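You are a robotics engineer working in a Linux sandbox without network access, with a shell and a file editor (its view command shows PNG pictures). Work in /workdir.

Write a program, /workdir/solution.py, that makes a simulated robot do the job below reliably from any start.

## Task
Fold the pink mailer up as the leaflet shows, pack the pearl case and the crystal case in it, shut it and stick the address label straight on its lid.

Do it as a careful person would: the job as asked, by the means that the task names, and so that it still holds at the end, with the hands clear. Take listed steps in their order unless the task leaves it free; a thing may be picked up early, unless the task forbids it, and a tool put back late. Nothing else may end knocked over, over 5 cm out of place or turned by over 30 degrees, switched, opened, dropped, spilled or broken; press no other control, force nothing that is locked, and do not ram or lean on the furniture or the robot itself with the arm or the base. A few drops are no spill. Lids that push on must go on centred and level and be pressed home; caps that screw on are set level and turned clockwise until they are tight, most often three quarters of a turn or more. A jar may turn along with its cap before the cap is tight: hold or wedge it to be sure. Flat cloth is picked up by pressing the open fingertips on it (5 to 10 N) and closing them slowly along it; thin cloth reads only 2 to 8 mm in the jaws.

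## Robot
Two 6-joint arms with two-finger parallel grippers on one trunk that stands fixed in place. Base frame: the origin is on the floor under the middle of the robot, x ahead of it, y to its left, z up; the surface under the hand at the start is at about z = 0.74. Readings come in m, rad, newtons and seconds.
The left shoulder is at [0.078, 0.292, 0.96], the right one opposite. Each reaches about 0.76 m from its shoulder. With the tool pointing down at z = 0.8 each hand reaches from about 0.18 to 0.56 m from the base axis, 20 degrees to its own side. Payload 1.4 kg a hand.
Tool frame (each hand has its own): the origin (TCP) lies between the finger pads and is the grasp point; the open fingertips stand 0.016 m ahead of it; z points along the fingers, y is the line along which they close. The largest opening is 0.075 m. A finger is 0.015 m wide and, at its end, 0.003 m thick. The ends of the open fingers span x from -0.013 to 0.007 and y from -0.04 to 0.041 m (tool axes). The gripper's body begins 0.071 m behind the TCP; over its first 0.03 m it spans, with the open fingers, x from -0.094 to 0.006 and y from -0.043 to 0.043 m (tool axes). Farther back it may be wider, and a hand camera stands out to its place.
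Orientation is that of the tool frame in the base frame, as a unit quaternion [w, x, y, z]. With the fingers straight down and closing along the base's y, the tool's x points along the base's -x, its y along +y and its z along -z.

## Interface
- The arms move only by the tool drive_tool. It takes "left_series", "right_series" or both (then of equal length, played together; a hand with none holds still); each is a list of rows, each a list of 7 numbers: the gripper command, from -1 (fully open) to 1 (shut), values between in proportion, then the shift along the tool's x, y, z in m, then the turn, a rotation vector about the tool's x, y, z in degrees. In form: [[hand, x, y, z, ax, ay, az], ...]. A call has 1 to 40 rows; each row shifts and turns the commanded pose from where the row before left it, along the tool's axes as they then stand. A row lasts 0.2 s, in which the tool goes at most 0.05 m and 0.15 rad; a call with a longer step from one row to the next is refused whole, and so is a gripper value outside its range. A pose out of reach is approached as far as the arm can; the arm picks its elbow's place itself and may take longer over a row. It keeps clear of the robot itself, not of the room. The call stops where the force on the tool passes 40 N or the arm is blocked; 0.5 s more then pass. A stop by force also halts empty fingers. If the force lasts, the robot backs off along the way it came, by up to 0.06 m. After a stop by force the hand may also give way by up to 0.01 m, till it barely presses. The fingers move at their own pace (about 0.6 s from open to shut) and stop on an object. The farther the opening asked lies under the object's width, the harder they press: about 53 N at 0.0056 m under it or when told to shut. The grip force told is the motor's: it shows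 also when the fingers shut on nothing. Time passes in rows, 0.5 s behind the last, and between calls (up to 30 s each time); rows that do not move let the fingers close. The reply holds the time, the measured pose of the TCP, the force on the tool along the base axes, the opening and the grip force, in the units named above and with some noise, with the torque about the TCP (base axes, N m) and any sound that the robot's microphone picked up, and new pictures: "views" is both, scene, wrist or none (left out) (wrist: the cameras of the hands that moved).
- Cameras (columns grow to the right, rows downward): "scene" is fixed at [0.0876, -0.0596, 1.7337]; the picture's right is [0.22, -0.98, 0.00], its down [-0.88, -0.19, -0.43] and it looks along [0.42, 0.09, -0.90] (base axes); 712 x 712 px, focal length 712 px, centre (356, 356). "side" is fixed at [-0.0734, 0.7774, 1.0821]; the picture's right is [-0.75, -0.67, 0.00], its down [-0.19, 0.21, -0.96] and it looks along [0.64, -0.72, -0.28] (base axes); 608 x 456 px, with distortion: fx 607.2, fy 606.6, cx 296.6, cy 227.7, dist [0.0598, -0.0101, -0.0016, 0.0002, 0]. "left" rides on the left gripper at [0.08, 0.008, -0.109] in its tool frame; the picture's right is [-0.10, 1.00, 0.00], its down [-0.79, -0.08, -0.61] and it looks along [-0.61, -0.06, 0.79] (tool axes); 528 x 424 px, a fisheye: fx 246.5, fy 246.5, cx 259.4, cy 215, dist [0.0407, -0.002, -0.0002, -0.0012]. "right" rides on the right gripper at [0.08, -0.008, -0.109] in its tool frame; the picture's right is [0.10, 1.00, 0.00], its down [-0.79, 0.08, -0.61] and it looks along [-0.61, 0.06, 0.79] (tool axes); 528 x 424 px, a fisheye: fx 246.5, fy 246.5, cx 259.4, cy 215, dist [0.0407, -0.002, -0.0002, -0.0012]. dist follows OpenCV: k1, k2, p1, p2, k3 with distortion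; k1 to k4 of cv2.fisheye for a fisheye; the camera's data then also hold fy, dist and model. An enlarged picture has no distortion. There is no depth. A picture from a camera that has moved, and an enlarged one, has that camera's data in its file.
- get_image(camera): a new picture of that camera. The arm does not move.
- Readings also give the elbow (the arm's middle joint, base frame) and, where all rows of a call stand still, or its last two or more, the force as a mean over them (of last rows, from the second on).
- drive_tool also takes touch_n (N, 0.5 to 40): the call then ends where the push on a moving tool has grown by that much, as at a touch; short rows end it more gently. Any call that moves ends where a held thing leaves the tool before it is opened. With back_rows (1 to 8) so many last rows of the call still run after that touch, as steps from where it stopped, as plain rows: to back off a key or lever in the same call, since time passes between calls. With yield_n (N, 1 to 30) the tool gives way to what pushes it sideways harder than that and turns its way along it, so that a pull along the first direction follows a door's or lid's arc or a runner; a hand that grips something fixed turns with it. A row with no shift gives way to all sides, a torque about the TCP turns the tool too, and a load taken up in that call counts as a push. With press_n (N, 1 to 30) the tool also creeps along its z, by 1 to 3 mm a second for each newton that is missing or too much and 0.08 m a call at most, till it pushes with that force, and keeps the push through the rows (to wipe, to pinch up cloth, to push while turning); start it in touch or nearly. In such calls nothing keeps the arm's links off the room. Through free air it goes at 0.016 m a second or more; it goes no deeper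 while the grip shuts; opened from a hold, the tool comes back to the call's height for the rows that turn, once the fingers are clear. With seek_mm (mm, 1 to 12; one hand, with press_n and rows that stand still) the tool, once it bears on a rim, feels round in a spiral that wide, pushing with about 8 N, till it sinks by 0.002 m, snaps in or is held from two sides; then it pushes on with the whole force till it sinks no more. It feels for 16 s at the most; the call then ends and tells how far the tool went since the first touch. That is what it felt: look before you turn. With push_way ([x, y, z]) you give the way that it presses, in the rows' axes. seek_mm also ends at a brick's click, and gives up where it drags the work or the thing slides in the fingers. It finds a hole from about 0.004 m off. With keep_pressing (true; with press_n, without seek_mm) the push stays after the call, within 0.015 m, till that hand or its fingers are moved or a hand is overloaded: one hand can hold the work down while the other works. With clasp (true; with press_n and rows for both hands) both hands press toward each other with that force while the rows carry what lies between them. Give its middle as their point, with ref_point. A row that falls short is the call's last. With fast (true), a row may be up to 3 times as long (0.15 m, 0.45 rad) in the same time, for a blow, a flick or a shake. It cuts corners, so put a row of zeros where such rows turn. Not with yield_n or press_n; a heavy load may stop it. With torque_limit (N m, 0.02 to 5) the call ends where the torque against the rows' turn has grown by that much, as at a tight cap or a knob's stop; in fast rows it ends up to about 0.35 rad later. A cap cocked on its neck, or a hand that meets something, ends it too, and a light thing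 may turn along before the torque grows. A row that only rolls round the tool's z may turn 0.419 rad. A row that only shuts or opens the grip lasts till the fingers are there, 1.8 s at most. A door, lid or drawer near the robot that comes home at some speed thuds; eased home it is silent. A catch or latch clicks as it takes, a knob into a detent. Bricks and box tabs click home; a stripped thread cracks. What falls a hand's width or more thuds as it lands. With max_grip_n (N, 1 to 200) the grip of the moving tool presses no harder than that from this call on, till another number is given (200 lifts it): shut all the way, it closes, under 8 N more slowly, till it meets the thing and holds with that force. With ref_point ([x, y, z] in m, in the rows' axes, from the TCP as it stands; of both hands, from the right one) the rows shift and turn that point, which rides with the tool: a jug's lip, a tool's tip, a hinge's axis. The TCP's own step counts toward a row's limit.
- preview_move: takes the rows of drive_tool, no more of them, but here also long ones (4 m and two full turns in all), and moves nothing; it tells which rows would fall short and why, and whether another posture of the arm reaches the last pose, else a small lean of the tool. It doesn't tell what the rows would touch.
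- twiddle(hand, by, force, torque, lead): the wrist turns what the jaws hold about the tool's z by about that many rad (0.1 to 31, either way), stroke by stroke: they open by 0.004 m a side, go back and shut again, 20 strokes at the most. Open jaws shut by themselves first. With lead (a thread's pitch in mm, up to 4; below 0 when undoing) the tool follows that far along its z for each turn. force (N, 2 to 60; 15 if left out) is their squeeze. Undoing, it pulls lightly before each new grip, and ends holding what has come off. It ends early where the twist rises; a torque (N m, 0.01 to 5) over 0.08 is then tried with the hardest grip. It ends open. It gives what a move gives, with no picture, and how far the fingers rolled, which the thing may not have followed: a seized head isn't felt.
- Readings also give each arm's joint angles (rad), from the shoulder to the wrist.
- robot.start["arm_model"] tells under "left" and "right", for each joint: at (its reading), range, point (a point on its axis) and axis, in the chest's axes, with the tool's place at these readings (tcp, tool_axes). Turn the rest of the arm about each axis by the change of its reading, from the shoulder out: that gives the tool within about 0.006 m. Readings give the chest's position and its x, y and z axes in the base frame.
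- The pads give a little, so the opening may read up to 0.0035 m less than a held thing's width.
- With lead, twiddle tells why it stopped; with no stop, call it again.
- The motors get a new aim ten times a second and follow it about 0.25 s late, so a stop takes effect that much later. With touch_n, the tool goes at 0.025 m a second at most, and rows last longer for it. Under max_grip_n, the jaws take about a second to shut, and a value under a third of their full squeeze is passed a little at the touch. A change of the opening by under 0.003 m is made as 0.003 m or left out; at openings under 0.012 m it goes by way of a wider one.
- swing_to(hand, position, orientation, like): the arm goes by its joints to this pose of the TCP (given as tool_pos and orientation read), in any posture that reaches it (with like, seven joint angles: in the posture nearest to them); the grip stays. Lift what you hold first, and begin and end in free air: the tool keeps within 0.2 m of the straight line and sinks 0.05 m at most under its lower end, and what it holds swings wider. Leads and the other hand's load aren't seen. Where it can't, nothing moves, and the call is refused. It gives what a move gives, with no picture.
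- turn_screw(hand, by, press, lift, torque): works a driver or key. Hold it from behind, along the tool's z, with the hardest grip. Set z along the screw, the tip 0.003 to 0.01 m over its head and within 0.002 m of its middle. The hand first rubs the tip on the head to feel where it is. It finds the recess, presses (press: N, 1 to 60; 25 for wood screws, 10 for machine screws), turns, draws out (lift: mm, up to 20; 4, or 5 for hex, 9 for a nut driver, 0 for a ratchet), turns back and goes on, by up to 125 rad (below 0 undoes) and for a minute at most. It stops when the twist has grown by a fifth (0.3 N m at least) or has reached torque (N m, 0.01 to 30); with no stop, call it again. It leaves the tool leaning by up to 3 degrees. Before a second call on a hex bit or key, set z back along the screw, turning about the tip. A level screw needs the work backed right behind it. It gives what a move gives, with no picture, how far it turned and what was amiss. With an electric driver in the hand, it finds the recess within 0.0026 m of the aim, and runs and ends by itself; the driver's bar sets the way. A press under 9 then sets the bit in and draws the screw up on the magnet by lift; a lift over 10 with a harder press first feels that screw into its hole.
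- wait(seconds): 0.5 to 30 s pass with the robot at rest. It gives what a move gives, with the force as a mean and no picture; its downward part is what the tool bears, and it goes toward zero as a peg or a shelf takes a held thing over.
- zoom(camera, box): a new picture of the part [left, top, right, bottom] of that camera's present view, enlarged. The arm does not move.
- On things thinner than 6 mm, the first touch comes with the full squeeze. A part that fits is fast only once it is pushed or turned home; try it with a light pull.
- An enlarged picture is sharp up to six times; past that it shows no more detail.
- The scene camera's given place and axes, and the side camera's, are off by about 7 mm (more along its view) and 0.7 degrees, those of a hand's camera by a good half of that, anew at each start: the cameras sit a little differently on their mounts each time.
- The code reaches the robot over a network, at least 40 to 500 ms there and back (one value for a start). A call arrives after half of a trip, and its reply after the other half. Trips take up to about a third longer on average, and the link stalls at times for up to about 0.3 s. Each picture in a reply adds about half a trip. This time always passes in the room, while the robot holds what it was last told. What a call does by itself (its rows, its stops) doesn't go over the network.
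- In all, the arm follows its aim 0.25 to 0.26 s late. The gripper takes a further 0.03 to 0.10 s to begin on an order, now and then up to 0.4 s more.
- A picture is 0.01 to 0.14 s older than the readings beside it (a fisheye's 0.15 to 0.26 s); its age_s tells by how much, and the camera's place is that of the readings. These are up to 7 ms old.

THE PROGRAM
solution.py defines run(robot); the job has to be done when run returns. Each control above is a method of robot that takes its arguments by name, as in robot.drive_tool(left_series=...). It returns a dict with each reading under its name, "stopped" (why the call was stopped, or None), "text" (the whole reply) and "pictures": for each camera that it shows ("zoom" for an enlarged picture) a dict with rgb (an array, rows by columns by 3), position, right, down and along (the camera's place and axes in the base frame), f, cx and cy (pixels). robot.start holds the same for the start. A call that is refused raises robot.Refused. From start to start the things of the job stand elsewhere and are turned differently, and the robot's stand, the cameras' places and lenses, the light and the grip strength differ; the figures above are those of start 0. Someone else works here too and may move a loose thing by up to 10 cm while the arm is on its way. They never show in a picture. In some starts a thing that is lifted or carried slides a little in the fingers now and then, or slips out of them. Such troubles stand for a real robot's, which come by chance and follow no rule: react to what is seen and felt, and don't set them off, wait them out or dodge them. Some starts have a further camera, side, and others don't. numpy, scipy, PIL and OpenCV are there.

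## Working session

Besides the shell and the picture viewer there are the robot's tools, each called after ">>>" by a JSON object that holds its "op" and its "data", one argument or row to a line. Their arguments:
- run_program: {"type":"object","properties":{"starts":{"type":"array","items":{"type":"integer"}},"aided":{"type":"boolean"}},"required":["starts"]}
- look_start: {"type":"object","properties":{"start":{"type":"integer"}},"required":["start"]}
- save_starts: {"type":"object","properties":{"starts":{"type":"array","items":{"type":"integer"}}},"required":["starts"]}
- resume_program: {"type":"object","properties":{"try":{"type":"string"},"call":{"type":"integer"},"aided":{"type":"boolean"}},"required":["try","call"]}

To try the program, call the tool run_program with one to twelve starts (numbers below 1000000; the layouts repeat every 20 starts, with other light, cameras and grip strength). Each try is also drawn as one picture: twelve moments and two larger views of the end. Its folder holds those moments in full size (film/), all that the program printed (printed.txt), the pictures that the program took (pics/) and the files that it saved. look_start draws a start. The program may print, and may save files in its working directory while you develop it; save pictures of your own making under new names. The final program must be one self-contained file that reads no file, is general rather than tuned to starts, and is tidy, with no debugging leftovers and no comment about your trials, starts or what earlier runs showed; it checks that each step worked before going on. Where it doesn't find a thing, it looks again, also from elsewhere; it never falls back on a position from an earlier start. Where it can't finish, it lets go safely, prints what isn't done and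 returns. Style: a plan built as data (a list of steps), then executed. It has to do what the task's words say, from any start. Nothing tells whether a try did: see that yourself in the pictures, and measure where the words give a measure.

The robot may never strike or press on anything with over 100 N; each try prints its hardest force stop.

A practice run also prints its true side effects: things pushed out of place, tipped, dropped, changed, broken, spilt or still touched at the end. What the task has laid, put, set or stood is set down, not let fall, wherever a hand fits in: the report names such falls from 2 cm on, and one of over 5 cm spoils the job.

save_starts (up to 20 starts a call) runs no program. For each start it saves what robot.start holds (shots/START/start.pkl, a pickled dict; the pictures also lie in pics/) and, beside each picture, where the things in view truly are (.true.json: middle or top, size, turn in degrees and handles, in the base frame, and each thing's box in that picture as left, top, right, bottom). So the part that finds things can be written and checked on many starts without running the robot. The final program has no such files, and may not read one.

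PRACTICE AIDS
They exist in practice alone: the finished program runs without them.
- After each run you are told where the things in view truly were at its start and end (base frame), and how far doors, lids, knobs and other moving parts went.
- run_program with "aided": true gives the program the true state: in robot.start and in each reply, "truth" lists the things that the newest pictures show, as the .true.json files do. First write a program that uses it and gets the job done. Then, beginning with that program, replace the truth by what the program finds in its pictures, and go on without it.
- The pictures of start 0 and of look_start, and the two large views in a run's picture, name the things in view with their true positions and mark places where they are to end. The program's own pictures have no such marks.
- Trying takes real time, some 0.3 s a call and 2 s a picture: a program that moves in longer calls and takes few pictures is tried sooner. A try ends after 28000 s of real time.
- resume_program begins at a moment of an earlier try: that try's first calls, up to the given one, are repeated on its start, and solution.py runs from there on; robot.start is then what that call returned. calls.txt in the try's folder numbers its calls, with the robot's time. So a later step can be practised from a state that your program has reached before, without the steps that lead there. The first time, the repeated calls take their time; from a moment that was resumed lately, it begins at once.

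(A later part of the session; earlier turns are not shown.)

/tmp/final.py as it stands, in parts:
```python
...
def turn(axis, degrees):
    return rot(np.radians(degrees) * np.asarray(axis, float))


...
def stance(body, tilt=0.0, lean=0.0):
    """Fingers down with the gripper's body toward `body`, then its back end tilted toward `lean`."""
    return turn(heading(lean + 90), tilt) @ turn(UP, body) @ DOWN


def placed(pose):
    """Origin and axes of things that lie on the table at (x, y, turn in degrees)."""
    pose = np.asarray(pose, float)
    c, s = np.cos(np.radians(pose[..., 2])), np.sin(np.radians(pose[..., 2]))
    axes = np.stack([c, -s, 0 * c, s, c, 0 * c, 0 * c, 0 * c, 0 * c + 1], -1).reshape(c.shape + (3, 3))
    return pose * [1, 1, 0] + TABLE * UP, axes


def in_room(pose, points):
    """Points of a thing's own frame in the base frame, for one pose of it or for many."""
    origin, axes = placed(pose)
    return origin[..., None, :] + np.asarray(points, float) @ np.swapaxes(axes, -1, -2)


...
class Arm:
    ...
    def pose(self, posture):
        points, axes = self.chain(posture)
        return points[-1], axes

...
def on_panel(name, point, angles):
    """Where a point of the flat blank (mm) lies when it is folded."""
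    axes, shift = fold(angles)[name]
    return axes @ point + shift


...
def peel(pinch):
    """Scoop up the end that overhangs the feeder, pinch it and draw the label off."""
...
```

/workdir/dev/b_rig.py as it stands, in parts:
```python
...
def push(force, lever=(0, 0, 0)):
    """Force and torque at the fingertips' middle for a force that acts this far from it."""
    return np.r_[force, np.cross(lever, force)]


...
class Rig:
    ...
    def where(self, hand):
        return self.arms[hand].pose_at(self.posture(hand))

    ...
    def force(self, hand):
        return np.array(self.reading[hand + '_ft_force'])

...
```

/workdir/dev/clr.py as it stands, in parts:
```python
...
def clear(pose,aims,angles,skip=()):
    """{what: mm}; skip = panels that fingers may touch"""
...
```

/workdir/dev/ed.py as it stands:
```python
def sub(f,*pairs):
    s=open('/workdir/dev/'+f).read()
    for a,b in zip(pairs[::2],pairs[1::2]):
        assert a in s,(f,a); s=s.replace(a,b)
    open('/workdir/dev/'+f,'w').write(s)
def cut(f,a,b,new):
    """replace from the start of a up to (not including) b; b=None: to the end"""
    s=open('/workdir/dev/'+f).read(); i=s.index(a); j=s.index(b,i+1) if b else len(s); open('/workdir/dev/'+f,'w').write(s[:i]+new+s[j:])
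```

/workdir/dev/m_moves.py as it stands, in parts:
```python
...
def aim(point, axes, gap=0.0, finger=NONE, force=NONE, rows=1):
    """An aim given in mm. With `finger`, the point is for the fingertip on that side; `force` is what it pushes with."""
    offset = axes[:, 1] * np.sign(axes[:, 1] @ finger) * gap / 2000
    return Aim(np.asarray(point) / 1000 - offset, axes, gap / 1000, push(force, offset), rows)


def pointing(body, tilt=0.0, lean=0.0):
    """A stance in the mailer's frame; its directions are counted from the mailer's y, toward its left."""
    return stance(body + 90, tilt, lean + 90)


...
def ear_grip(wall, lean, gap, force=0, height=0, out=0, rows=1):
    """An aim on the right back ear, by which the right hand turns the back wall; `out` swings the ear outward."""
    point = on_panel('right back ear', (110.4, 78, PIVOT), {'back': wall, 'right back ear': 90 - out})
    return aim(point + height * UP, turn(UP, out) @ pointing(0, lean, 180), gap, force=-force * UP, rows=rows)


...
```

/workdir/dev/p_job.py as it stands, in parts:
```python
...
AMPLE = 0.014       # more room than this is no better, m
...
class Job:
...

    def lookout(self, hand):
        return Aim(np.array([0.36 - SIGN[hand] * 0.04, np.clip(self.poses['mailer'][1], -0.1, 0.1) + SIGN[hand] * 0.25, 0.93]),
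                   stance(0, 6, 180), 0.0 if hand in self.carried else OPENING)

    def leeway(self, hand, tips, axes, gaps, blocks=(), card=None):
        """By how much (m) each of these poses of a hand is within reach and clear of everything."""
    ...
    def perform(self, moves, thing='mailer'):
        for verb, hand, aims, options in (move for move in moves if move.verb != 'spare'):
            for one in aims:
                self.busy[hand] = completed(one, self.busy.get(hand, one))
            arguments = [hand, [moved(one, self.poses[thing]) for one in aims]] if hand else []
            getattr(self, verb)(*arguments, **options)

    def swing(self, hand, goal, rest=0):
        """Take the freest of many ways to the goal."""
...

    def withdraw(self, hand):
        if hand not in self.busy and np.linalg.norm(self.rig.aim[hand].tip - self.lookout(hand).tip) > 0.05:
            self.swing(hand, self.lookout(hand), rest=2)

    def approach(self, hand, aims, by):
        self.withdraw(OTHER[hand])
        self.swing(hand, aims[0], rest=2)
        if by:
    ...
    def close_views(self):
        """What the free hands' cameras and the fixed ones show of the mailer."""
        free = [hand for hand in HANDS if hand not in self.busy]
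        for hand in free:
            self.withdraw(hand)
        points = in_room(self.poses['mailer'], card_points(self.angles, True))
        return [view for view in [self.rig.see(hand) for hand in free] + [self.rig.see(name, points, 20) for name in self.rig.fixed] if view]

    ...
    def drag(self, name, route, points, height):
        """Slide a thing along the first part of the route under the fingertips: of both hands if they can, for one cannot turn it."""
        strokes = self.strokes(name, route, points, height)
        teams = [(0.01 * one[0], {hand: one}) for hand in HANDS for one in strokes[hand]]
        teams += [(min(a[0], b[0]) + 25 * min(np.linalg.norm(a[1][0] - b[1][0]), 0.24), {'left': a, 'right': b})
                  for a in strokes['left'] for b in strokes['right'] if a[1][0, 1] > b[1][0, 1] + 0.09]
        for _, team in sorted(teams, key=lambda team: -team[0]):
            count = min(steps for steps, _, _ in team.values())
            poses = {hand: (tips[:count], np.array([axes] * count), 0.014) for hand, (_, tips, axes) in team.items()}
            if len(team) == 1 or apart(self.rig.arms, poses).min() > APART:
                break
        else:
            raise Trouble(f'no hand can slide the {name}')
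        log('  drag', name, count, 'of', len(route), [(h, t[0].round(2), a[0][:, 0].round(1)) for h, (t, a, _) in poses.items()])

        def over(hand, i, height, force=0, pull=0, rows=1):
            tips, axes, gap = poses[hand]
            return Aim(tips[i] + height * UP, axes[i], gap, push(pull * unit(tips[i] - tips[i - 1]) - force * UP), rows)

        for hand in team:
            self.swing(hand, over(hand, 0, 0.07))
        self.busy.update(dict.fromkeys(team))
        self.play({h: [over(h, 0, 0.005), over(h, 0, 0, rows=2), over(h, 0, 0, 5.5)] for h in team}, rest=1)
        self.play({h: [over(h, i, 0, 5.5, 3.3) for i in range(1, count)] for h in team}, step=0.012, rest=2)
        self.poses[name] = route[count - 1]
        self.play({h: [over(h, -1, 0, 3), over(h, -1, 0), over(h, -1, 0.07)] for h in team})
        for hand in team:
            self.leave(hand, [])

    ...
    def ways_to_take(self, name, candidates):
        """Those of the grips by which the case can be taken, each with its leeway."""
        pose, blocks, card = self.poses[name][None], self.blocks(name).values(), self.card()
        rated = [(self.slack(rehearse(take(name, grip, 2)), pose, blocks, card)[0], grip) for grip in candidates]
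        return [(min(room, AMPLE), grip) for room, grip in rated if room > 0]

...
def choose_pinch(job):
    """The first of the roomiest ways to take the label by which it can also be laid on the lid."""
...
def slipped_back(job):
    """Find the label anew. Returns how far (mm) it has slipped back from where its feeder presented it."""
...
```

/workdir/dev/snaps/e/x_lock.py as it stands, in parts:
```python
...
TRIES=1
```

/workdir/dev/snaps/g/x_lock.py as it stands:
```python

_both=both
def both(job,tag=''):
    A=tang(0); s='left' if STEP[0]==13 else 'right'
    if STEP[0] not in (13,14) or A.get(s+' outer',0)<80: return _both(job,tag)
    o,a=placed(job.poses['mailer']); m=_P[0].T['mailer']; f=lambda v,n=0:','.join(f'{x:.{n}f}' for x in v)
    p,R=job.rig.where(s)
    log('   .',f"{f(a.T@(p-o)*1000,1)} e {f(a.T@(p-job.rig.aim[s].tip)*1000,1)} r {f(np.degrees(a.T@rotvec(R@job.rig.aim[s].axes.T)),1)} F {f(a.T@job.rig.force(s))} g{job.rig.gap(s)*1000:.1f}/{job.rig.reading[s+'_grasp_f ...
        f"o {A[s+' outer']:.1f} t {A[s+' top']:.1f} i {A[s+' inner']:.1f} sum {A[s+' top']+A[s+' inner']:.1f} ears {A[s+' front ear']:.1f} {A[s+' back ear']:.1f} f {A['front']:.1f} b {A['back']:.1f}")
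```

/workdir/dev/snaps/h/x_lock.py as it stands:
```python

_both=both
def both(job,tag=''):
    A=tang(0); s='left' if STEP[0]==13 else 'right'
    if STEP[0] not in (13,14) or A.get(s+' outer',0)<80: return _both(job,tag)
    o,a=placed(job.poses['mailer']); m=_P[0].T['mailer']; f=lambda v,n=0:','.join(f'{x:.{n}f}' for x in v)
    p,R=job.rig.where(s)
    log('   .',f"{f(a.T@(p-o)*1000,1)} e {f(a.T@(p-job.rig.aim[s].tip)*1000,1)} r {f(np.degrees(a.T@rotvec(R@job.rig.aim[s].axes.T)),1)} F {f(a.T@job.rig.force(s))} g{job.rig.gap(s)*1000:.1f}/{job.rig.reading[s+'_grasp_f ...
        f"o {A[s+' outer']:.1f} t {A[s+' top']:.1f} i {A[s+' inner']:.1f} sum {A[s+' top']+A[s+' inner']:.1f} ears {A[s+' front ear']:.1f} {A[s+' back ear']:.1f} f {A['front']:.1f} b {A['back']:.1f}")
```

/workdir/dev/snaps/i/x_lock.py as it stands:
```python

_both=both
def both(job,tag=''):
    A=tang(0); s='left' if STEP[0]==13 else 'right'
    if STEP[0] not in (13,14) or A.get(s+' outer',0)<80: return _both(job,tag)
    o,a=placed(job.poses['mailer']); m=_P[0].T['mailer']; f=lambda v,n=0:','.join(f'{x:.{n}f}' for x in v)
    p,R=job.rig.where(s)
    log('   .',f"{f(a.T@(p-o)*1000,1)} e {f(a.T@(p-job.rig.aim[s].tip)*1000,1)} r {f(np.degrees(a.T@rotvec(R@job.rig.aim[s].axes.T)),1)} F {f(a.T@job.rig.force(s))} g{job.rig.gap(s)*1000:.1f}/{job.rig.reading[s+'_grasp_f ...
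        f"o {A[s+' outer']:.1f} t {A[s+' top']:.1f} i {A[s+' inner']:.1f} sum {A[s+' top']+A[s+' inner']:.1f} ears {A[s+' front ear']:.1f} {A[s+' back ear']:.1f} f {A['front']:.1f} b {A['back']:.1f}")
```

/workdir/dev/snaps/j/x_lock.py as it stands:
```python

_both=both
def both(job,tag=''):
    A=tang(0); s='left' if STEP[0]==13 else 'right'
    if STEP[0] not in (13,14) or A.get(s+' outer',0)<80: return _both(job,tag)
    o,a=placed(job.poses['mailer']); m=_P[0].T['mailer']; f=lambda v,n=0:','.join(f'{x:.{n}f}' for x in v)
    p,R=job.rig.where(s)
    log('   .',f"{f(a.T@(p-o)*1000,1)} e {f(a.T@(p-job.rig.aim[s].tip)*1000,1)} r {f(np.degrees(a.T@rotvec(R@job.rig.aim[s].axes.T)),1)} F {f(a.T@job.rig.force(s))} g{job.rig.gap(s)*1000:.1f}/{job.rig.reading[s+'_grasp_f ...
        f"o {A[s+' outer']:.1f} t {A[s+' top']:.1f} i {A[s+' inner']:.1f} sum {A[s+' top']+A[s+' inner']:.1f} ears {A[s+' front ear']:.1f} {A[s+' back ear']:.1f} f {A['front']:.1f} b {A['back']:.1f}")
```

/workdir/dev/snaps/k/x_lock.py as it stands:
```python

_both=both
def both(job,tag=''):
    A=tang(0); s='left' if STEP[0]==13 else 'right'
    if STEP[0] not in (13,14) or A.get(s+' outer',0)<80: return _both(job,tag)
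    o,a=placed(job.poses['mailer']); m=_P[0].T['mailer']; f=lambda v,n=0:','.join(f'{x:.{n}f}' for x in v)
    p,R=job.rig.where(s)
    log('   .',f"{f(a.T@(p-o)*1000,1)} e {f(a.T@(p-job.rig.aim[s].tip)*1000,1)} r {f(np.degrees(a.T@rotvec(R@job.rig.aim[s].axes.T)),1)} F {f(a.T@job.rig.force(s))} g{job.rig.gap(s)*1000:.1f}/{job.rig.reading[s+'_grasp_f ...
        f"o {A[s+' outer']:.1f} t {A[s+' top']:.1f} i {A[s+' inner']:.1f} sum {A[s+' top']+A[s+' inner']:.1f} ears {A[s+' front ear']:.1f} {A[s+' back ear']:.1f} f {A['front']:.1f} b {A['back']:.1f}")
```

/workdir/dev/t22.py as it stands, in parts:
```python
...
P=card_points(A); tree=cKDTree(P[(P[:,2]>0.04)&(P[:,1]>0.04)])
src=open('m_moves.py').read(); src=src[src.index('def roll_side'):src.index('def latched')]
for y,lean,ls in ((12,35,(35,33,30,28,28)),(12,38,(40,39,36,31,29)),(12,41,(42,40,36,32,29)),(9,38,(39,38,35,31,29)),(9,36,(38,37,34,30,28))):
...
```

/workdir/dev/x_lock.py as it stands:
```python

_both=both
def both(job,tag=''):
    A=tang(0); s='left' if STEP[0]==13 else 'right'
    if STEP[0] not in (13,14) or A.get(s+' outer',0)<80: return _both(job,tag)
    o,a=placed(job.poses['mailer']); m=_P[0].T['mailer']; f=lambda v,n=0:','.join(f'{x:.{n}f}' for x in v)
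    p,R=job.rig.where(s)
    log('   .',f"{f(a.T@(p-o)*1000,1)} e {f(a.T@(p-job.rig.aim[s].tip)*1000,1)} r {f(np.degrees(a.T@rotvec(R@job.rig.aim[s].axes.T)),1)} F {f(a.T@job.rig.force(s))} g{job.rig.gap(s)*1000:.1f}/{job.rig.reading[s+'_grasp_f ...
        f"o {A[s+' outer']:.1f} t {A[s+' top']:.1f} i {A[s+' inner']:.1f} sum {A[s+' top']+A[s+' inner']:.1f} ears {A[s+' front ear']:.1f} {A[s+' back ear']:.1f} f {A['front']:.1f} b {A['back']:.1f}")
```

```bash
cd /workdir/dev; python3 - <<'E'
import sys; sys.path.insert(0,'/workdir/dev')
from ed import *
sub('p_job.py','''    def lookout(self, hand):
        return Aim(np.array([0.36 - SIGN[hand] * 0.04, np.clip(self.poses['mailer'][1], -0.1, 0.1) + SIGN[hand] * 0.25, 0.93]),
                   stance(0, 6, 180), 0.0 if hand in self.carried else OPENING)
''','''    def lookout(self, hand, *passing):
        """Where a free hand waits: beside the mailer, the other hand, and any aims that the other hand is bound for."""
        sign, others = SIGN[hand], (self.rig.aim[OTHER[hand]], *passing)
        out = max(np.clip(sign * self.poses['mailer'][1], -0.1, 0.1) + 0.25, *(sign * other.tip[1] + 0.18 for other in others))
        return Aim(np.array([0.36 - sign * 0.04, sign * out, 0.93]), stance(0, 6, 180), 0.0 if hand in self.carried else OPENING)
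''')
sub('p_job.py','''    def withdraw(self, hand):
        if hand not in self.busy and np.linalg.norm(self.rig.aim[hand].tip - self.lookout(hand).tip) > 0.05:
            self.swing(hand, self.lookout(hand), rest=2)

    def approach(self, hand, aims, by):
        self.withdraw(OTHER[hand])
''','''    def withdraw(self, hand, *passing):
        lookout = self.lookout(hand, *passing)
        if hand not in self.busy and np.linalg.norm(self.rig.aim[hand].tip - lookout.tip) > 0.05:
            self.swing(hand, lookout, rest=2)

    def approach(self, hand, aims, by):
        self.withdraw(OTHER[hand], *aims)
''')
sub('p_job.py','''        for hand in free:
            self.withdraw(hand)
        points''','''        for hand in sorted(free, key=lambda hand: -SIGN[hand] * self.rig.aim[hand].tip[1]):
            self.withdraw(hand)
        points''')
sub('p_job.py','''        for hand in team:
            self.swing(hand, over(hand, 0, 0.07))
''','''        for hand in set(HANDS) - set(team):
            self.withdraw(hand, over(OTHER[hand], 0, 0))
        for hand in team:
            self.swing(hand, over(hand, 0, 0.07))
''')
sub('p_job.py','''        """Those of the grips by which the case can be taken, each with its leeway."""''','''        """Those of the grips by which the case can be taken, each with its leeway; that of the farther hand counts for less."""''')
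sub('p_job.py','''        return [(min(room, AMPLE), grip) for room, grip in rated if room > 0]''','''        return [(min(room, AMPLE) * (1 if SIGN[grip.hand] * pose[0, 1] > 0 else 0.3), grip) for room, grip in rated if room > 0]''')
sub('m_moves.py','''    """An aim on the right back ear, by which the right hand turns the back wall; `out` swings the ear outward."""
    point = on_panel('right back ear', (110.4, 78, PIVOT), {'back': wall, 'right back ear': 90 - out})
    return aim(point + height * UP, turn(UP, out) @ pointing(0, lean, 180), gap, force=-force * UP, rows=rows)
''','''    """An aim on the right back ear, by which the right hand turns the back wall. `out` swings the ear outward;
    the hand then also twists the mailer's far end down on the table."""
    point = on_panel('right back ear', (110.4, 78, PIVOT), {'back': wall, 'right back ear': 90 - out})
    one = aim(point + height * UP, turn(UP, out) @ pointing(0, lean, 180), gap, rows=rows)
    return one._replace(push=np.r_[-force * UP, -0.013 * max(out, 0) * Y])
''')
E
for r in 109_start22 110_start22 110_start42 112_start42; do echo == $r; grep -v "^\[[0-9]*\]   look\|at pearl\|at cryst" ../runs/$r/log.txt | sed -n '/pinch/,$p' | head -14 | cut -c1-200; done
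```

```text
== 109_start22
[105]   pinch Pinch(hand='right', side=1, tilt=9, roll=0) 0.005
[105]   note back 23.971420819018284
[108]   gR 1.4,5.5,0.0 q0.82
[112]     . r R 271,325,78 e 0,1,-1 F 0.0,0.5,0.4 g30  | box -1,2,1 -0 t0 
[113]    label [ 0.5  4.9 75. ] -169.0 0 tips [-0.1 24.1 78.2] [-0.1 -5.8 78.1] dist 5.3 F [ 0.2 -0.5  0.4]
[114]     . r R 271,324,74 e 0,1,-1 F -0.8,0.2,8.2 g30  | box -1,2,1 -0 t0 
[115]    label [ 0.5  4.9 75. ] -169.0 0 tips [-0.1 23.6 73.7] [-0.1 -6.3 73.8] dist 4.0 F [0.8 0.1 8.2]
[116]     . r R 268,312,75 e 2,15,-0 F 0.4,4.0,2.2 g30  | box -1,2,1 -0 t0 
[117]    label [ 0.5  4.9 75. ] -169.0 0 tips [-1.1 11.4 75.4] [ -0.7 -18.4  73.9] dist 8.5 F [ 1.1 -3.9  2.2]
[118]     . r R 267,297,119 e 2,0,-1 F -0.0,0.2,-0.4 g30  | box -1,2,1 -0 t0 
[124]   at label n4 e-0,5,0.3 q0.91
[124]   pinch Pinch(hand='right', side=1, tilt=9, roll=0) 0.005
[124]   note back 23.94364931684839
[127]   gR 1.9,5.3,0.0 q0.82
== 110_start22
[78]   pinch Pinch(hand='right', side=1, tilt=9, roll=0) 0.005
[81]   gR 3.7,5.3,0.0 q0.85
[82]     . r R 264,287,71 e -0,-0,-0 F 0.3,-0.0,0.9 g75  | box -0,2,1 -0 t0 
[83]    label [ 1.3  4.8 75. ] -166.0 0 tips [-0.2 31.5 77.3] [ -0.3 -42.5  65.4] dist 11.0 F [-0.3 -0.1  0.9]
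[84]     . r R 264,289,71 e -1,-2,-1 F -0.3,-1.0,0.0 g75  | box -0,2,1 -0 t0 
[85]    label [ 1.3  4.8 75. ] -166.0 0 tips [-0.5 33.7 77. ] [ -0.6 -40.4  65.2] dist 9.2 F [-0.1  1.   0. ]
[86]     . r R 264,296,85 e -2,-1,-1 F -0.2,-0.2,0.3 g75  | box -0,2,1 -0 t0 
[87]    label [ 1.8  6.8 83. ] -166.0 0 tips [-1.3 40.7 90.6] [ -1.4 -33.4  79. ] dist 4.7 F [0.1 0.3 0.3]
[91]     . r R 265,295,87 e -0,1,1 F -0.0,0.2,-0.7 g71  | box -0,2,1 -0 t0 
[92]    label [ 2.   7.7 85. ] -166.0 0 tips [-0.1 38.6 92.9] [ -0.2 -31.6  81.7] dist 5.3 F [ 0.1 -0.2 -0.7]
[93]   !! ['stopped in row 15 (right hand): the force on the tool passed its limit at 63 N (the readings are from after the stop); the commanded pose is now the measured one']
[93]     . r R 263,277,86 e 0,0,0 F -0.3,0.7,1.2 g25  | box -0,2,1 -0 t0 
[93]   TROUBLE a hand was stopped: stopped in row 15 (right hand): the force on the tool passed its limit at 63 N (the readings are from after the stop); the commanded pose is now the measured one
[103]   note left on feeder 0.91
== 110_start42
[80]   pinch Pinch(hand='right', side=1, tilt=9, roll=0) 0.005
[83]   gR 3.1,4.3,0.0 q0.84
[87]     . r R 264,288,72 e 0,-0,0 F -0.5,0.3,-0.1 g75  | box -1,2,1 -0 t0 
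[88]    label [ 1.2  4.1 75. ] -166.0 0 tips [ 0.4 32.  77.8] [  0.4 -42.   65.8] dist 9.7 F [ 0.6 -0.1 -0.1]
[89]     . r R 264,290,72 e -0,-1,0 F -0.3,-0.4,-0.5 g75  | box -1,2,1 -0 t0 
[90]    label [ 1.2  4.1 75. ] -166.0 0 tips [-0.1 34.  78. ] [ -0.1 -40.   66. ] dist 7.8 F [ 0.1  0.5 -0.5]
[91]     . r R 265,297,85 e -0,-1,-1 F -0.1,-0.3,-0.4 g75  | box -1,2,1 -0 t0 
[92]    label [ 1.7  6.1 84. ] -166.0 0 tips [-0.1 41.2 90.4] [ -0.3 -32.9  78.9] dist 2.7 F [ 0.   0.3 -0.4]
[96]     . r R 265,295,86 e 1,-0,-0 F -0.8,0.1,0.2 g71  | box -1,2,1 -0 t0 
[97]    label [ 1.9  7.  84. ] -166.0 0 tips [ 0.8 38.1 91.8] [  0.6 -32.   80.7] dist 4.7 F [0.8 0.2 0.2]
[98]   !! ['stopped in row 9 (right hand): the force on the tool passed its limit at 40 N (the readings are from after the stop); the commanded pose is now the measured one']
[98]     . r R 263,285,86 e 0,0,0 F 0.2,0.1,-0.1 g43  | box -1,2,1 -0 t0 
[98]   TROUBLE a hand was stopped: stopped in row 9 (right hand): the force on the tool passed its limit at 40 N (the readings are from after the stop); the commanded pose is now the measured one
[108]   note left on feeder 0.88
== 112_start42
[80]   pinch Pinch(hand='right', side=1, tilt=9, roll=0) 0.005
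[83]   gR 3.4,4.9,0.0 q0.84
[86]     . r R 264,288,71 e 0,0,-0 F 0.1,-0.7,-0.3 g75  | box -1,2,1 0 t0 
[87]    label [ 0.5  4.9 75. ] -166.0 0 tips [ 0.1 32.4 77. ] [ -0.1 -41.7  65.4] dist 10.3 F [-0.3  0.6 -0.3]
[88]     . r R 265,291,72 e 1,-0,-0 F -0.5,-0.2,0.4 g75  | box -1,2,1 0 t0 
[89]    label [ 0.5  4.9 75. ] -166.0 0 tips [ 0.9 35.5 77.3] [  0.7 -38.6  65.7] dist 7.3 F [0.4 0.4 0.4]
[90]     . r R 268,311,91 e 1,-1,-1 F -0.5,-0.4,0.2 g75  | box -1,2,1 0 t0 
[91]    label [ 0.7 14.1 88. ] -166.0 0 tips [ 1.2 56.2 96.8] [  1.  -17.9  85.4] dist 6.0 F [0.3 0.5 0.2]
[92]     . r R 262,277,87 e 1,3,1 F 1.2,0.7,-1.0 g0  | box -1,2,1 0 t0 
[93]    label [ 0.9 15.  89. ] -166.0 0 tips [  0.2 -15.5  87.3] [  0.2 -15.8  87.2] dist 30.8 F [-0.8 -1.1 -1. ]
[94]     . r R 266,293,166 e 2,-1,-0 F 0.3,-1.5,-0.4 g0  | box -1,2,1 0 t0 
[95]    label [  2.4   8.5 141. ] -166.0 82 tips [  2.    0.8 165.8] [  2.    0.5 165.7] dist 26.0 F [-0.9  1.3 -0.4]
[99]   note left on feeder 0.57
[99]   TROUBLE the label is still on its feeder
```

```bash
cd /workdir/dev; cat > x_lab.py <<'E'

def lab(job,tag=''):
    t=_P[0].T.get('address label'); o,a=placed(job.poses['label']); p,R=job.rig.where('right'); g=job.rig.gap('right')
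    log('   label',tag,(a.T@(np.array(t['centre'])-o)*1000).round(1),t['yaw'],t.get('tilt'),'tips',*[(a.T@(p+s*g/2*R[:,1]-o)*1000).round(1) for s in(-1,1)],'e',(a.T@(p-job.rig.aim['right'].tip)*1000).round(1),'F',(a.T@job.rig.force('right')).round(1))
def peel_test(job):
    global both
    slipped_back(job); job.pinch=choose_pinch(job)
    def both(j,tag=''):
        lab(j)
        if 'side' in j.rig.fixed and j.rig.aim['right'].tip[2]<0.84: j.rig.see('side',in_room(j.poses['label'],[(x,y,0.075+z) for x in(-.03,.03) for y in(-.05,.04) for z in (-0.01,0.035)]),4)
    job.perform(peel(job.pinch),'label'); job.busy.clear(); job.withdraw('right'); job.rig.see('scene'); job.rig.see('right'); lab(job,'END')
_run=run
def run(robot):
    global TRIES
    l=[t for t in robot.start['truth'] if t['name']=='address label'][0]['centre']
    if min(np.hypot(l[0]-x,l[1]-y) for x,y in((0.141,-0.522),(0.241,-0.32)))<0.02:
        PLAN[2:]=[('peel',peel_test)]; TRIES=2
    else: TRIES=5
    _run(robot)
E
cat > x_tilt.py <<'E'

_ll=lock_left
def lock_left_(job):
    for m in _ll(job):
        if m.verb=='go' and m.hand=='right' and len(m.aims)==2 and m.aims[1].push[4]<-0.3:
            yield m._replace(aims=[a._replace(push=a.push*[1,1,1,0,0,0]) for a in m.aims]); yield go('right',m.aims[1],rest=2)
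        else: yield m
PLAN[13]=PLAN[13][:3]+(lock_left_,)
PLAN[16:]=PLAN[16:17]
E
./bld x_lock.py x_tilt.py x_lab.py
```

```text
built 135254
```

>>> {"op": "run_program", "data": {
  "starts": [100,106,102,1002,1022,1042,1062,1082,1102,1004,1024,1044],
  "aided": true
}}

```text
start 100: the program ran to its end; ended at 978 s after 463 calls; force stops 1, the hardest at 40 N; side effects: none; picture: runs/128_start100/film.png
truly, at the start (base frame, m): pink mailer middle [0.447, 0.032, 0.741], turned -81.0 degrees; pearl case middle [0.569, 0.256, 0.748], turned 124.0 degrees; pink mailer inside top [0.451, 0.033, 0.742], turned -81.0 degrees; crystal case middle [0.394, 0.397, 0.748], turned -64.0 degrees; address label middle [0.505, -0.27, 0.815], turned -115.0 degrees; pink mailer right front ear middle [0.386, -0.09, 0.741], turned to -0.0 degrees (shut 90.0, open 0.0); pink mailer front wall middle [0.368, 0.02, 0.741], turned to 0.0 degrees (shut 90.0, open 0.0); pink mailer left inner wall middle [0.42, 0.209, 0.741], turned to 0.0 degrees (shut 90.0, open 0.0); pink mailer left front ear middle [0.353, 0.131, 0.741], turned to -0.0 degrees (shut 90.0, open 0.0); pink mailer left wall top middle [0.424, 0.18, 0.741], turned to 0.0 degrees (shut 90.0, open 0.0); pink mailer right outer wall middle [0.465, -0.086, 0.741], turned to -0.0 degrees (shut 90.0, open 0.0); pink mailer right wall top middle [0.469, -0.116, 0.741], turned to 0.0 degrees (shut 90.0, open 0.0); pink mailer left outer wall middle [0.429, 0.15, 0.741], turned to -0.0 degrees (shut 90.0, open 0.0); pink mailer right inner wall middle [0.474, -0.145, 0.741], turned to 0.0 degrees (shut 90.0, open 0.0); pink mailer right back ear middle [0.541, -0.067, 0.741], turned to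 0.0 degrees (shut 90.0, open 0.0); pink mailer left back ear middle [0.507, 0.154, 0.741], turned to 0.0 degrees (shut 90.0, open 0.0)
truly, at the end (base frame, m): pink mailer middle [0.358, -0.003, 0.777], turned -103.0 degrees; pearl case middle [0.569, 0.256, 0.748], turned 124.0 degrees; pink mailer inside top [0.362, -0.004, 0.775], turned -103.0 degrees; crystal case middle [0.394, 0.397, 0.748], turned -64.0 degrees; address label middle [0.505, -0.27, 0.815], turned -115.0 degrees; pink mailer left inner wall middle [0.403, 0.17, 0.783], turned to 18.1 degrees (shut 90.0, open 0.0); pink mailer right inner wall middle [0.327, -0.177, 0.785], turned to 21.9 degrees (shut 90.0, open 0.0); pink mailer left wall top middle [0.391, 0.143, 0.778], turned to -1.3 degrees (shut 90.0, open 0.0); pink mailer left front ear middle [0.373, 0.083, 0.819], turned to 95.5 degrees (shut 90.0, open 0.0); pink mailer right wall top middle [0.326, -0.149, 0.778], turned to 0.3 degrees (shut 90.0, open 0.0); pink mailer left outer wall middle [0.385, 0.114, 0.777], turned to 0.3 degrees (shut 90.0, open 0.0); pink mailer right front ear middle [0.335, -0.087, 0.819], turned to 96.3 degrees (shut 90.0, open 0.0); label feeder middle [0.544, -0.288, 0.777], turned -115.0 degrees; pink mailer right outer wall middle [0.332, -0.12, 0.777], turned to 0.7 degrees (shut 90.0, open 0.0); pink mailer right back ear middle [0.4, -0.109, 0.763], turned to 76.9 degrees (shut 90.0, open 0.0); pink mailer right lid wing middle [0.477, -0.134, 0.741], turned to -0.3 degrees (shut 90.0, open 0.0)
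truly, parts that move: pink mailer right front ear turns from 90 (shut) to 0 (open) degrees: -0 at the start, -25.6 to 162.2 on the way, 96.3 at the end; pink mailer front wall turns from 90 (shut) to 0 (open) degrees: 0 at the start, 0 to 146.6 on the way, 85.4 at the end; pink mailer left inner wall turns from 90 (shut) to 0 (open) degrees: 0 at the start, -0.3 to 43.4 on the way, 18.1 at the end; pink mailer left front ear turns from 90 (shut) to 0 (open) degrees: -0 at the start, -25.6 to 161.1 on the way, 95.5 at the end; pink mailer left wall top turns from 90 (shut) to 0 (open) degrees: 0 at the start, -1.3 to 9.8 on the way, -1.3 at the end; pink mailer right outer wall turns from 90 (shut) to 0 (open) degrees: -0 at the start, -0.2 to 0.8 on the way, 0.7 at the end; pink mailer right wall top turns from 90 (shut) to 0 (open) degrees: 0 at the start, -1.4 to 2.1 on the way, 0.3 at the end; pink mailer left outer wall turns from 90 (shut) to 0 (open) degrees: -0 at the start, -0.2 to 0.6 on the way, 0.3 at the end

start 106: the program ran to its end; ended at 990 s after 536 calls; force stops 0; side effects: none; picture: runs/128_start106/film.png
truly, at the start (base frame, m): pink mailer middle [0.317, -0.095, 0.741], turned -2.0 degrees; pearl case middle [0.557, 0.241, 0.748], turned -165.0 degrees; pink mailer inside top [0.317, -0.091, 0.742], turned -2.0 degrees; crystal case middle [0.273, 0.255, 0.748], turned -124.0 degrees; address label middle [0.536, -0.3, 0.815], turned -114.0 degrees; pink mailer lid middle [0.322, 0.062, 0.741], turned to -0.0 degrees (shut 90.0, open 0.0); pink mailer tuck flap middle [0.324, 0.137, 0.741], turned to -0.0 degrees (shut 90.0, open 0.0); pink mailer front wall middle [0.315, -0.174, 0.741], turned to 0.0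 degrees (shut 90.0, open 0.0); pink mailer back wall middle [0.319, -0.016, 0.741], turned to -0.0 degrees (shut 90.0, open 0.0); pink mailer left lid wing middle [0.219, 0.066, 0.741], turned to 0.0 degrees (shut 90.0, open 0.0); pink mailer right lid wing middle [0.424, 0.061, 0.741], turned to 0.0 degrees (shut 90.0, open 0.0); pink mailer left outer wall middle [0.198, -0.092, 0.741], turned to -0.0 degrees (shut 90.0, open 0.0); pink mailer left front ear middle [0.203, -0.17, 0.741], turned to -0.0 degrees (shut 90.0, open 0.0); pink mailer right outer wall middle [0.437, -0.099, 0.741], turned to -0.0 degrees (shut 90.0, open 0.0); pink mailer right front ear middle [0.427, -0.176, 0.741], turned to -0.0 degrees (shut 90.0, open 0.0); pink mailer left back ear middle [0.208, -0.014, 0.741], turned to 0.0 degrees (shut 90.0, open 0.0)
truly, at the end (base frame, m): pink mailer middle [0.37, 0.005, 0.741], turned -93.0 degrees; pearl case middle [0.374, -0.025, 0.75], turned 177.0 degrees; pink mailer inside top [0.374, 0.004, 0.742], turned -93.0 degrees; crystal case middle [0.377, 0.034, 0.75], turned 176.0 degrees; address label middle [0.536, -0.3, 0.815], turned -114.0 degrees; pink mailer right lid wing middle [0.418, -0.101, 0.848], turned to 0.0 degrees (shut 90.0, open 0.0); pink mailer left lid wing middle [0.43, 0.104, 0.848], turned to 0.7 degrees (shut 90.0, open 0.0); pink mailer left wall top middle [0.376, 0.094, 0.796], turned to 84.9 degrees (shut 90.0, open 0.0); pink mailer right wall top middle [0.365, -0.085, 0.796], turned to 83.4 degrees (shut 90.0, open 0.0); pink mailer tuck flap middle [0.426, 0.001, 0.921], turned to 0.2 degrees (shut 90.0, open 0.0); pink mailer left outer wall middle [0.376, 0.097, 0.769], turned to 89.5 degrees (shut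 90.0, open 0.0); pink mailer left front ear middle [0.346, 0.096, 0.767], turned to 89.4 degrees (shut 90.0, open 0.0); pink mailer right outer wall middle [0.365, -0.087, 0.769], turned to 89.5 degrees (shut 90.0, open 0.0); pink mailer left inner wall middle [0.376, 0.091, 0.77], turned to 94.3 degrees (shut 90.0, open 0.0); pink mailer right inner wall middle [0.365, -0.081, 0.77], turned to 95.8 degrees (shut 90.0, open 0.0); pink mailer right front ear middle [0.335, -0.083, 0.767], turned to 89.5 degrees (shut 90.0, open 0.0)
truly, parts that move: pink mailer lid turns from 90 (shut) to 0 (open) degrees: -0 at the start, -1.4 to 0.2 on the way, -1.4 at the end; pink mailer tuck flap turns from 90 (shut) to 0 (open) degrees: -0 at the start, -0 to 0.4 on the way, 0.2 at the end; pink mailer front wall turns from 90 (shut) to 0 (open) degrees: 0 at the start, 0 to 143.6 on the way, 89.4 at the end; pink mailer back wall turns from 90 (shut) to 0 (open) degrees: -0 at the start, -0.4 to 90.8 on the way, 89.9 at the end; pink mailer left lid wing turns from 90 (shut) to 0 (open) degrees: 0 at the start, 0 to 1.2 on the way, 0.7 at the end; pink mailer right lid wing turns from 90 (shut) to 0 (open) degrees: 0 at the start, 0 to 0.5 on the way, 0 at the end; pink mailer left outer wall turns from 90 (shut) to 0 (open) degrees: -0 at the start, -0.2 to 90.5 on the way, 89.5 at the end; pink mailer left front ear turns from 90 (shut) to 0 (open) degrees: -0 at the start, -17.1 to 156.1 on the way, 89.4 at the end

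start 102: the program ran to its end; ended at 163 s after 105 calls; force stops 0; side effects: parcel label is still touched; picture: runs/128_start102/film.png
truly, at the start (base frame, m): pink mailer middle [0.278, -0.149, 0.741], turned -158.0 degrees; pearl case middle [0.35, 0.066, 0.748], turned -157.0 degrees; pink mailer inside top [0.279, -0.153, 0.742], turned -158.0 degrees; crystal case middle [0.565, 0.102, 0.748], turned -16.0 degrees; address label middle [0.141, -0.522, 0.815], turned -166.0 degrees; pink mailer front wall middle [0.248, -0.076, 0.741], turned to 0.0 degrees (shut 90.0, open 0.0); pink mailer left front ear middle [0.352, -0.034, 0.741], turned to -0.0 degrees (shut 90.0, open 0.0); pink mailer right lid wing middle [0.243, -0.335, 0.741], turned to 0.0 degrees (shut 90.0, open 0.0); pink mailer right back ear middle [0.204, -0.263, 0.741], turned to 0.0 degrees (shut 90.0, open 0.0); pink mailer lid middle [0.337, -0.295, 0.741], turned to -0.0 degrees (shut 90.0, open 0.0); pink mailer left outer wall middle [0.388, -0.104, 0.741], turned to -0.0 degrees (shut 90.0, open 0.0); pink mailer back wall middle [0.308, -0.223, 0.741], turned to -0.0 degrees (shut 90.0, open 0.0); pink mailer right front ear middle [0.145, -0.119, 0.741], turned to -0.0 degrees (shut 90.0, open 0.0); pink mailer left wall top middle [0.416, -0.092, 0.741], turned to 0.0 degrees (shut 90.0, open 0.0); pink mailer tuck flap middle [0.366, -0.364, 0.741], turned to -0.0 degrees (shut 90.0, open 0.0); pink mailer left inner wall middle [0.444, -0.081, 0.741], turned to 0.0 degrees (shut 90.0, open 0.0)
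truly, at the end (base frame, m): pink mailer middle [0.278, -0.149, 0.741], turned -158.0 degrees; pearl case middle [0.35, 0.066, 0.748], turned -157.0 degrees; pink mailer inside top [0.279, -0.153, 0.742], turned -158.0 degrees; crystal case middle [0.565, 0.102, 0.748], turned -16.0 degrees; address label middle [0.4, -0.351, 0.918], turned 0.0 degrees; pink mailer tuck flap middle [0.366, -0.364, 0.741], turned to -0.0 degrees (shut 90.0, open 0.0); pink mailer lid middle [0.337, -0.295, 0.741], turned to -0.0 degrees (shut 90.0, open 0.0); pink mailer left lid wing middle [0.432, -0.257, 0.741], turned to 0.0 degrees (shut 90.0, open 0.0); pink mailer right lid wing middle [0.243, -0.335, 0.741], turned to 0.0 degrees (shut 90.0, open 0.0); pink mailer back wall middle [0.308, -0.223, 0.741], turned to -0.0 degrees (shut 90.0, open 0.0); leaflet middle [0.64, -0.322, 0.873], turned -130.0 degrees; pink mailer left back ear middle [0.411, -0.179, 0.741], turned to 0.0 degrees (shut 90.0, open 0.0); pink mailer left front ear middle [0.352, -0.034, 0.741], turned to -0.0 degrees (shut 90.0, open 0.0); pink mailer right back ear middle [0.204, -0.263, 0.741], turned to 0.0 degrees (shut 90.0, open 0.0); pink mailer front wall middle [0.248, -0.076, 0.741], turned to 0.0 degrees (shut 90.0, open 0.0); pink mailer left outer wall middle [0.388, -0.104, 0.741], turned to -0.0 degrees (shut 90.0, open 0.0)
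truly, parts that move: pink mailer front wall turns from 90 (shut) to 0 (open) degrees: 0 at the start, 0 to 0 on the way, 0 at the end; pink mailer left front ear turns from 90 (shut) to 0 (open) degrees: -0 at the start, -0 to -0 on the way, -0 at the end; pink mailer right lid wing turns from 90 (shut) to 0 (open) degrees: 0 at the start, 0 to 0 on the way, 0 at the end; pink mailer right back ear turns from 90 (shut) to 0 (open) degrees: 0 at the start, 0 to 0 on the way, 0 at the end; pink mailer lid turns from 90 (shut) to 0 (open) degrees: -0 at the start, -0 to -0 on the way, -0 at the end; pink mailer left outer wall turns from 90 (shut) to 0 (open) degrees: -0 at the start, -0 to -0 on the way, -0 at the end; pink mailer back wall turns from 90 (shut) to 0 (open) degrees: -0 at the start, -0 to -0 on the way, -0 at the end; pink mailer right front ear turns from 90 (shut) to 0 (open) degrees: -0 at the start, -0 to -0 on the way, -0 at the end

start 1002: the program ran to its end; ended at 152 s after 106 calls; force stops 0; side effects: none; picture: runs/128_start1002/film.png
truly, at the start (base frame, m): pink mailer middle [0.278, -0.149, 0.741], turned -158.0 degrees; pearl case middle [0.35, 0.066, 0.748], turned -157.0 degrees; pink mailer inside top [0.279, -0.153, 0.742], turned -158.0 degrees; crystal case middle [0.565, 0.102, 0.748], turned -16.0 degrees; address label middle [0.141, -0.522, 0.815], turned -166.0 degrees; pink mailer tuck flap middle [0.366, -0.364, 0.741], turned to -0.0 degrees (shut 90.0, open 0.0); pink mailer front wall middle [0.248, -0.076, 0.741], turned to 0.0 degrees (shut 90.0, open 0.0); pink mailer left front ear middle [0.352, -0.034, 0.741], turned to -0.0 degrees (shut 90.0, open 0.0); pink mailer lid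 middle [0.337, -0.295, 0.741], turned to -0.0 degrees (shut 90.0, open 0.0); pink mailer right lid wing middle [0.243, -0.335, 0.741], turned to 0.0 degrees (shut 90.0, open 0.0); pink mailer left outer wall middle [0.388, -0.104, 0.741], turned to -0.0 degrees (shut 90.0, open 0.0); pink mailer back wall middle [0.308, -0.223, 0.741], turned to -0.0 degrees (shut 90.0, open 0.0); pink mailer right front ear middle [0.145, -0.119, 0.741], turned to -0.0 degrees (shut 90.0, open 0.0); pink mailer left wall top middle [0.416, -0.092, 0.741], turned to 0.0 degrees (shut 90.0, open 0.0); pink mailer left lid wing middle [0.432, -0.257, 0.741], turned to 0.0 degrees (shut 90.0, open 0.0); pink mailer right back ear middle [0.204, -0.263, 0.741], turned to 0.0 degrees (shut 90.0, open 0.0)
truly, at the end (base frame, m): pink mailer middle [0.278, -0.149, 0.741], turned -158.0 degrees; pearl case middle [0.35, 0.066, 0.748], turned -157.0 degrees; pink mailer inside top [0.279, -0.153, 0.742], turned -158.0 degrees; crystal case middle [0.565, 0.102, 0.748], turned -16.0 degrees; address label middle [0.15, -0.554, 0.815], turned -170.0 degrees; pink mailer tuck flap middle [0.366, -0.364, 0.741], turned to -0.0 degrees (shut 90.0, open 0.0); pink mailer lid middle [0.337, -0.295, 0.741], turned to -0.0 degrees (shut 90.0, open 0.0); pink mailer left lid wing middle [0.432, -0.257, 0.741], turned to 0.0 degrees (shut 90.0, open 0.0); pink mailer right lid wing middle [0.243, -0.335, 0.741], turned to 0.0 degrees (shut 90.0, open 0.0); pink mailer back wall middle [0.308, -0.223, 0.741], turned to -0.0 degrees (shut 90.0, open 0.0); leaflet middle [0.64, -0.322, 0.873], turned -130.0 degrees; pink mailer left back ear middle [0.411, -0.179, 0.741], turned to 0.0 degrees (shut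 90.0, open 0.0); pink mailer left front ear middle [0.352, -0.034, 0.741], turned to -0.0 degrees (shut 90.0, open 0.0); pink mailer right back ear middle [0.204, -0.263, 0.741], turned to 0.0 degrees (shut 90.0, open 0.0); pink mailer front wall middle [0.248, -0.076, 0.741], turned to 0.0 degrees (shut 90.0, open 0.0); pink mailer left outer wall middle [0.388, -0.104, 0.741], turned to -0.0 degrees (shut 90.0, open 0.0)
truly, parts that move: pink mailer tuck flap turns from 90 (shut) to 0 (open) degrees: -0 at the start, -0 to -0 on the way, -0 at the end; pink mailer front wall turns from 90 (shut) to 0 (open) degrees: 0 at the start, 0 to 0 on the way, 0 at the end; pink mailer left front ear turns from 90 (shut) to 0 (open) degrees: -0 at the start, -0 to -0 on the way, -0 at the end; pink mailer lid turns from 90 (shut) to 0 (open) degrees: -0 at the start, -0 to -0 on the way, -0 at the end; pink mailer right lid wing turns from 90 (shut) to 0 (open) degrees: 0 at the start, 0 to 0 on the way, 0 at the end; pink mailer left outer wall turns from 90 (shut) to 0 (open) degrees: -0 at the start, -0 to -0 on the way, -0 at the end; pink mailer back wall turns from 90 (shut) to 0 (open) degrees: -0 at the start, -0 to -0 on the way, -0 at the end; pink mailer right front ear turns from 90 (shut) to 0 (open) degrees: -0 at the start, -0 to -0 on the way, -0 at the end

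start 1022: the program ran to its end; ended at 174 s after 106 calls; force stops 0; side effects: parcel label is still touched; picture: runs/128_start1022/film.png
truly, at the start (base frame, m): pink mailer middle [0.278, -0.149, 0.741], turned -158.0 degrees; pearl case middle [0.35, 0.066, 0.748], turned -157.0 degrees; pink mailer inside top [0.279, -0.153, 0.742], turned -158.0 degrees; crystal case middle [0.565, 0.102, 0.748], turned -16.0 degrees; address label middle [0.141, -0.522, 0.815], turned -166.0 degrees; pink mailer right lid wing middle [0.243, -0.334, 0.741], turned to 0.0 degrees (shut 90.0, open 0.0); pink mailer front wall middle [0.248, -0.076, 0.741], turned to 0.0 degrees (shut 90.0, open 0.0); pink mailer right back ear middle [0.204, -0.263, 0.741], turned to 0.0 degrees (shut 90.0, open 0.0); pink mailer left front ear middle [0.352, -0.034, 0.741], turned to -0.0 degrees (shut 90.0, open 0.0); pink mailer lid middle [0.337, -0.295, 0.741], turned to -0.0 degrees (shut 90.0, open 0.0); pink mailer back wall middle [0.308, -0.223, 0.741], turned to -0.0 degrees (shut 90.0, open 0.0); pink mailer tuck flap middle [0.366, -0.364, 0.741], turned to -0.0 degrees (shut 90.0, open 0.0); pink mailer right outer wall middle [0.167, -0.194, 0.741], turned to -0.0 degrees (shut 90.0, open 0.0); pink mailer left outer wall middle [0.388, -0.104, 0.741], turned to -0.0 degrees (shut 90.0, open 0.0); pink mailer right wall top middle [0.139, -0.205, 0.741], turned to 0.0 degrees (shut 90.0, open 0.0); pink mailer left wall top middle [0.416, -0.092, 0.741], turned to 0.0 degrees (shut 90.0, open 0.0)
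truly, at the end (base frame, m): pink mailer middle [0.278, -0.149, 0.741], turned -158.0 degrees; pearl case middle [0.35, 0.066, 0.748], turned -157.0 degrees; pink mailer inside top [0.279, -0.153, 0.742], turned -158.0 degrees; crystal case middle [0.565, 0.102, 0.748], turned -16.0 degrees; address label middle [0.404, -0.35, 0.907], turned 0.0 degrees; pink mailer tuck flap middle [0.366, -0.364, 0.741], turned to -0.0 degrees (shut 90.0, open 0.0); pink mailer lid middle [0.337, -0.295, 0.741], turned to -0.0 degrees (shut 90.0, open 0.0); pink mailer left lid wing middle [0.432, -0.257, 0.741], turned to 0.0 degrees (shut 90.0, open 0.0); pink mailer right lid wing middle [0.243, -0.334, 0.741], turned to 0.0 degrees (shut 90.0, open 0.0); pink mailer back wall middle [0.308, -0.223, 0.741], turned to -0.0 degrees (shut 90.0, open 0.0); leaflet middle [0.64, -0.322, 0.873], turned -130.0 degrees; pink mailer left back ear middle [0.411, -0.179, 0.741], turned to 0.0 degrees (shut 90.0, open 0.0); pink mailer left front ear middle [0.352, -0.034, 0.741], turned to -0.0 degrees (shut 90.0, open 0.0); pink mailer right back ear middle [0.204, -0.263, 0.741], turned to 0.0 degrees (shut 90.0, open 0.0); pink mailer front wall middle [0.248, -0.076, 0.741], turned to 0.0 degrees (shut 90.0, open 0.0); pink mailer left outer wall middle [0.388, -0.104, 0.741], turned to -0.0 degrees (shut 90.0, open 0.0)
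truly, parts that move: pink mailer right lid wing turns from 90 (shut) to 0 (open) degrees: 0 at the start, 0 to 0 on the way, 0 at the end; pink mailer front wall turns from 90 (shut) to 0 (open) degrees: 0 at the start, 0 to 0 on the way, 0 at the end; pink mailer right back ear turns from 90 (shut) to 0 (open) degrees: 0 at the start, 0 to 0 on the way, 0 at the end; pink mailer left front ear turns from 90 (shut) to 0 (open) degrees: -0 at the start, -0 to -0 on the way, -0 at the end; pink mailer lid turns from 90 (shut) to 0 (open) degrees: -0 at the start, -0 to -0 on the way, -0 at the end; pink mailer back wall turns from 90 (shut) to 0 (open) degrees: -0 at the start, -0 to -0 on the way, -0 at the end; pink mailer tuck flap turns from 90 (shut) to 0 (open) degrees: -0 at the start, -0 to -0 on the way, -0 at the end; pink mailer right outer wall turns from 90 (shut) to 0 (open) degrees: -0 at the start, -0 to -0 on the way, -0 at the end

start 1042: the program ran to its end; ended at 164 s after 106 calls; force stops 0; side effects: parcel label is still touched; picture: runs/128_start1042/film.png
truly, at the start (base frame, m): pink mailer middle [0.278, -0.149, 0.741], turned -158.0 degrees; pearl case middle [0.35, 0.066, 0.748], turned -157.0 degrees; pink mailer inside top [0.279, -0.153, 0.742], turned -158.0 degrees; crystal case middle [0.565, 0.102, 0.748], turned -16.0 degrees; address label middle [0.141, -0.522, 0.815], turned -166.0 degrees; pink mailer tuck flap middle [0.366, -0.364, 0.741], turned to -0.0 degrees (shut 90.0, open 0.0); pink mailer front wall middle [0.248, -0.076, 0.741], turned to 0.0 degrees (shut 90.0, open 0.0); pink mailer lid middle [0.337, -0.295, 0.741], turned to -0.0 degrees (shut 90.0, open 0.0); pink mailer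 left front ear middle [0.352, -0.034, 0.741], turned to -0.0 degrees (shut 90.0, open 0.0); pink mailer right lid wing middle [0.243, -0.335, 0.741], turned to 0.0 degrees (shut 90.0, open 0.0); pink mailer left outer wall middle [0.388, -0.104, 0.741], turned to -0.0 degrees (shut 90.0, open 0.0); pink mailer left lid wing middle [0.432, -0.257, 0.741], turned to 0.0 degrees (shut 90.0, open 0.0); pink mailer back wall middle [0.308, -0.223, 0.741], turned to -0.0 degrees (shut 90.0, open 0.0); pink mailer right front ear middle [0.145, -0.119, 0.741], turned to -0.0 degrees (shut 90.0, open 0.0); pink mailer left wall top middle [0.416, -0.092, 0.741], turned to 0.0 degrees (shut 90.0, open 0.0); pink mailer right back ear middle [0.204, -0.263, 0.741], turned to 0.0 degrees (shut 90.0, open 0.0)
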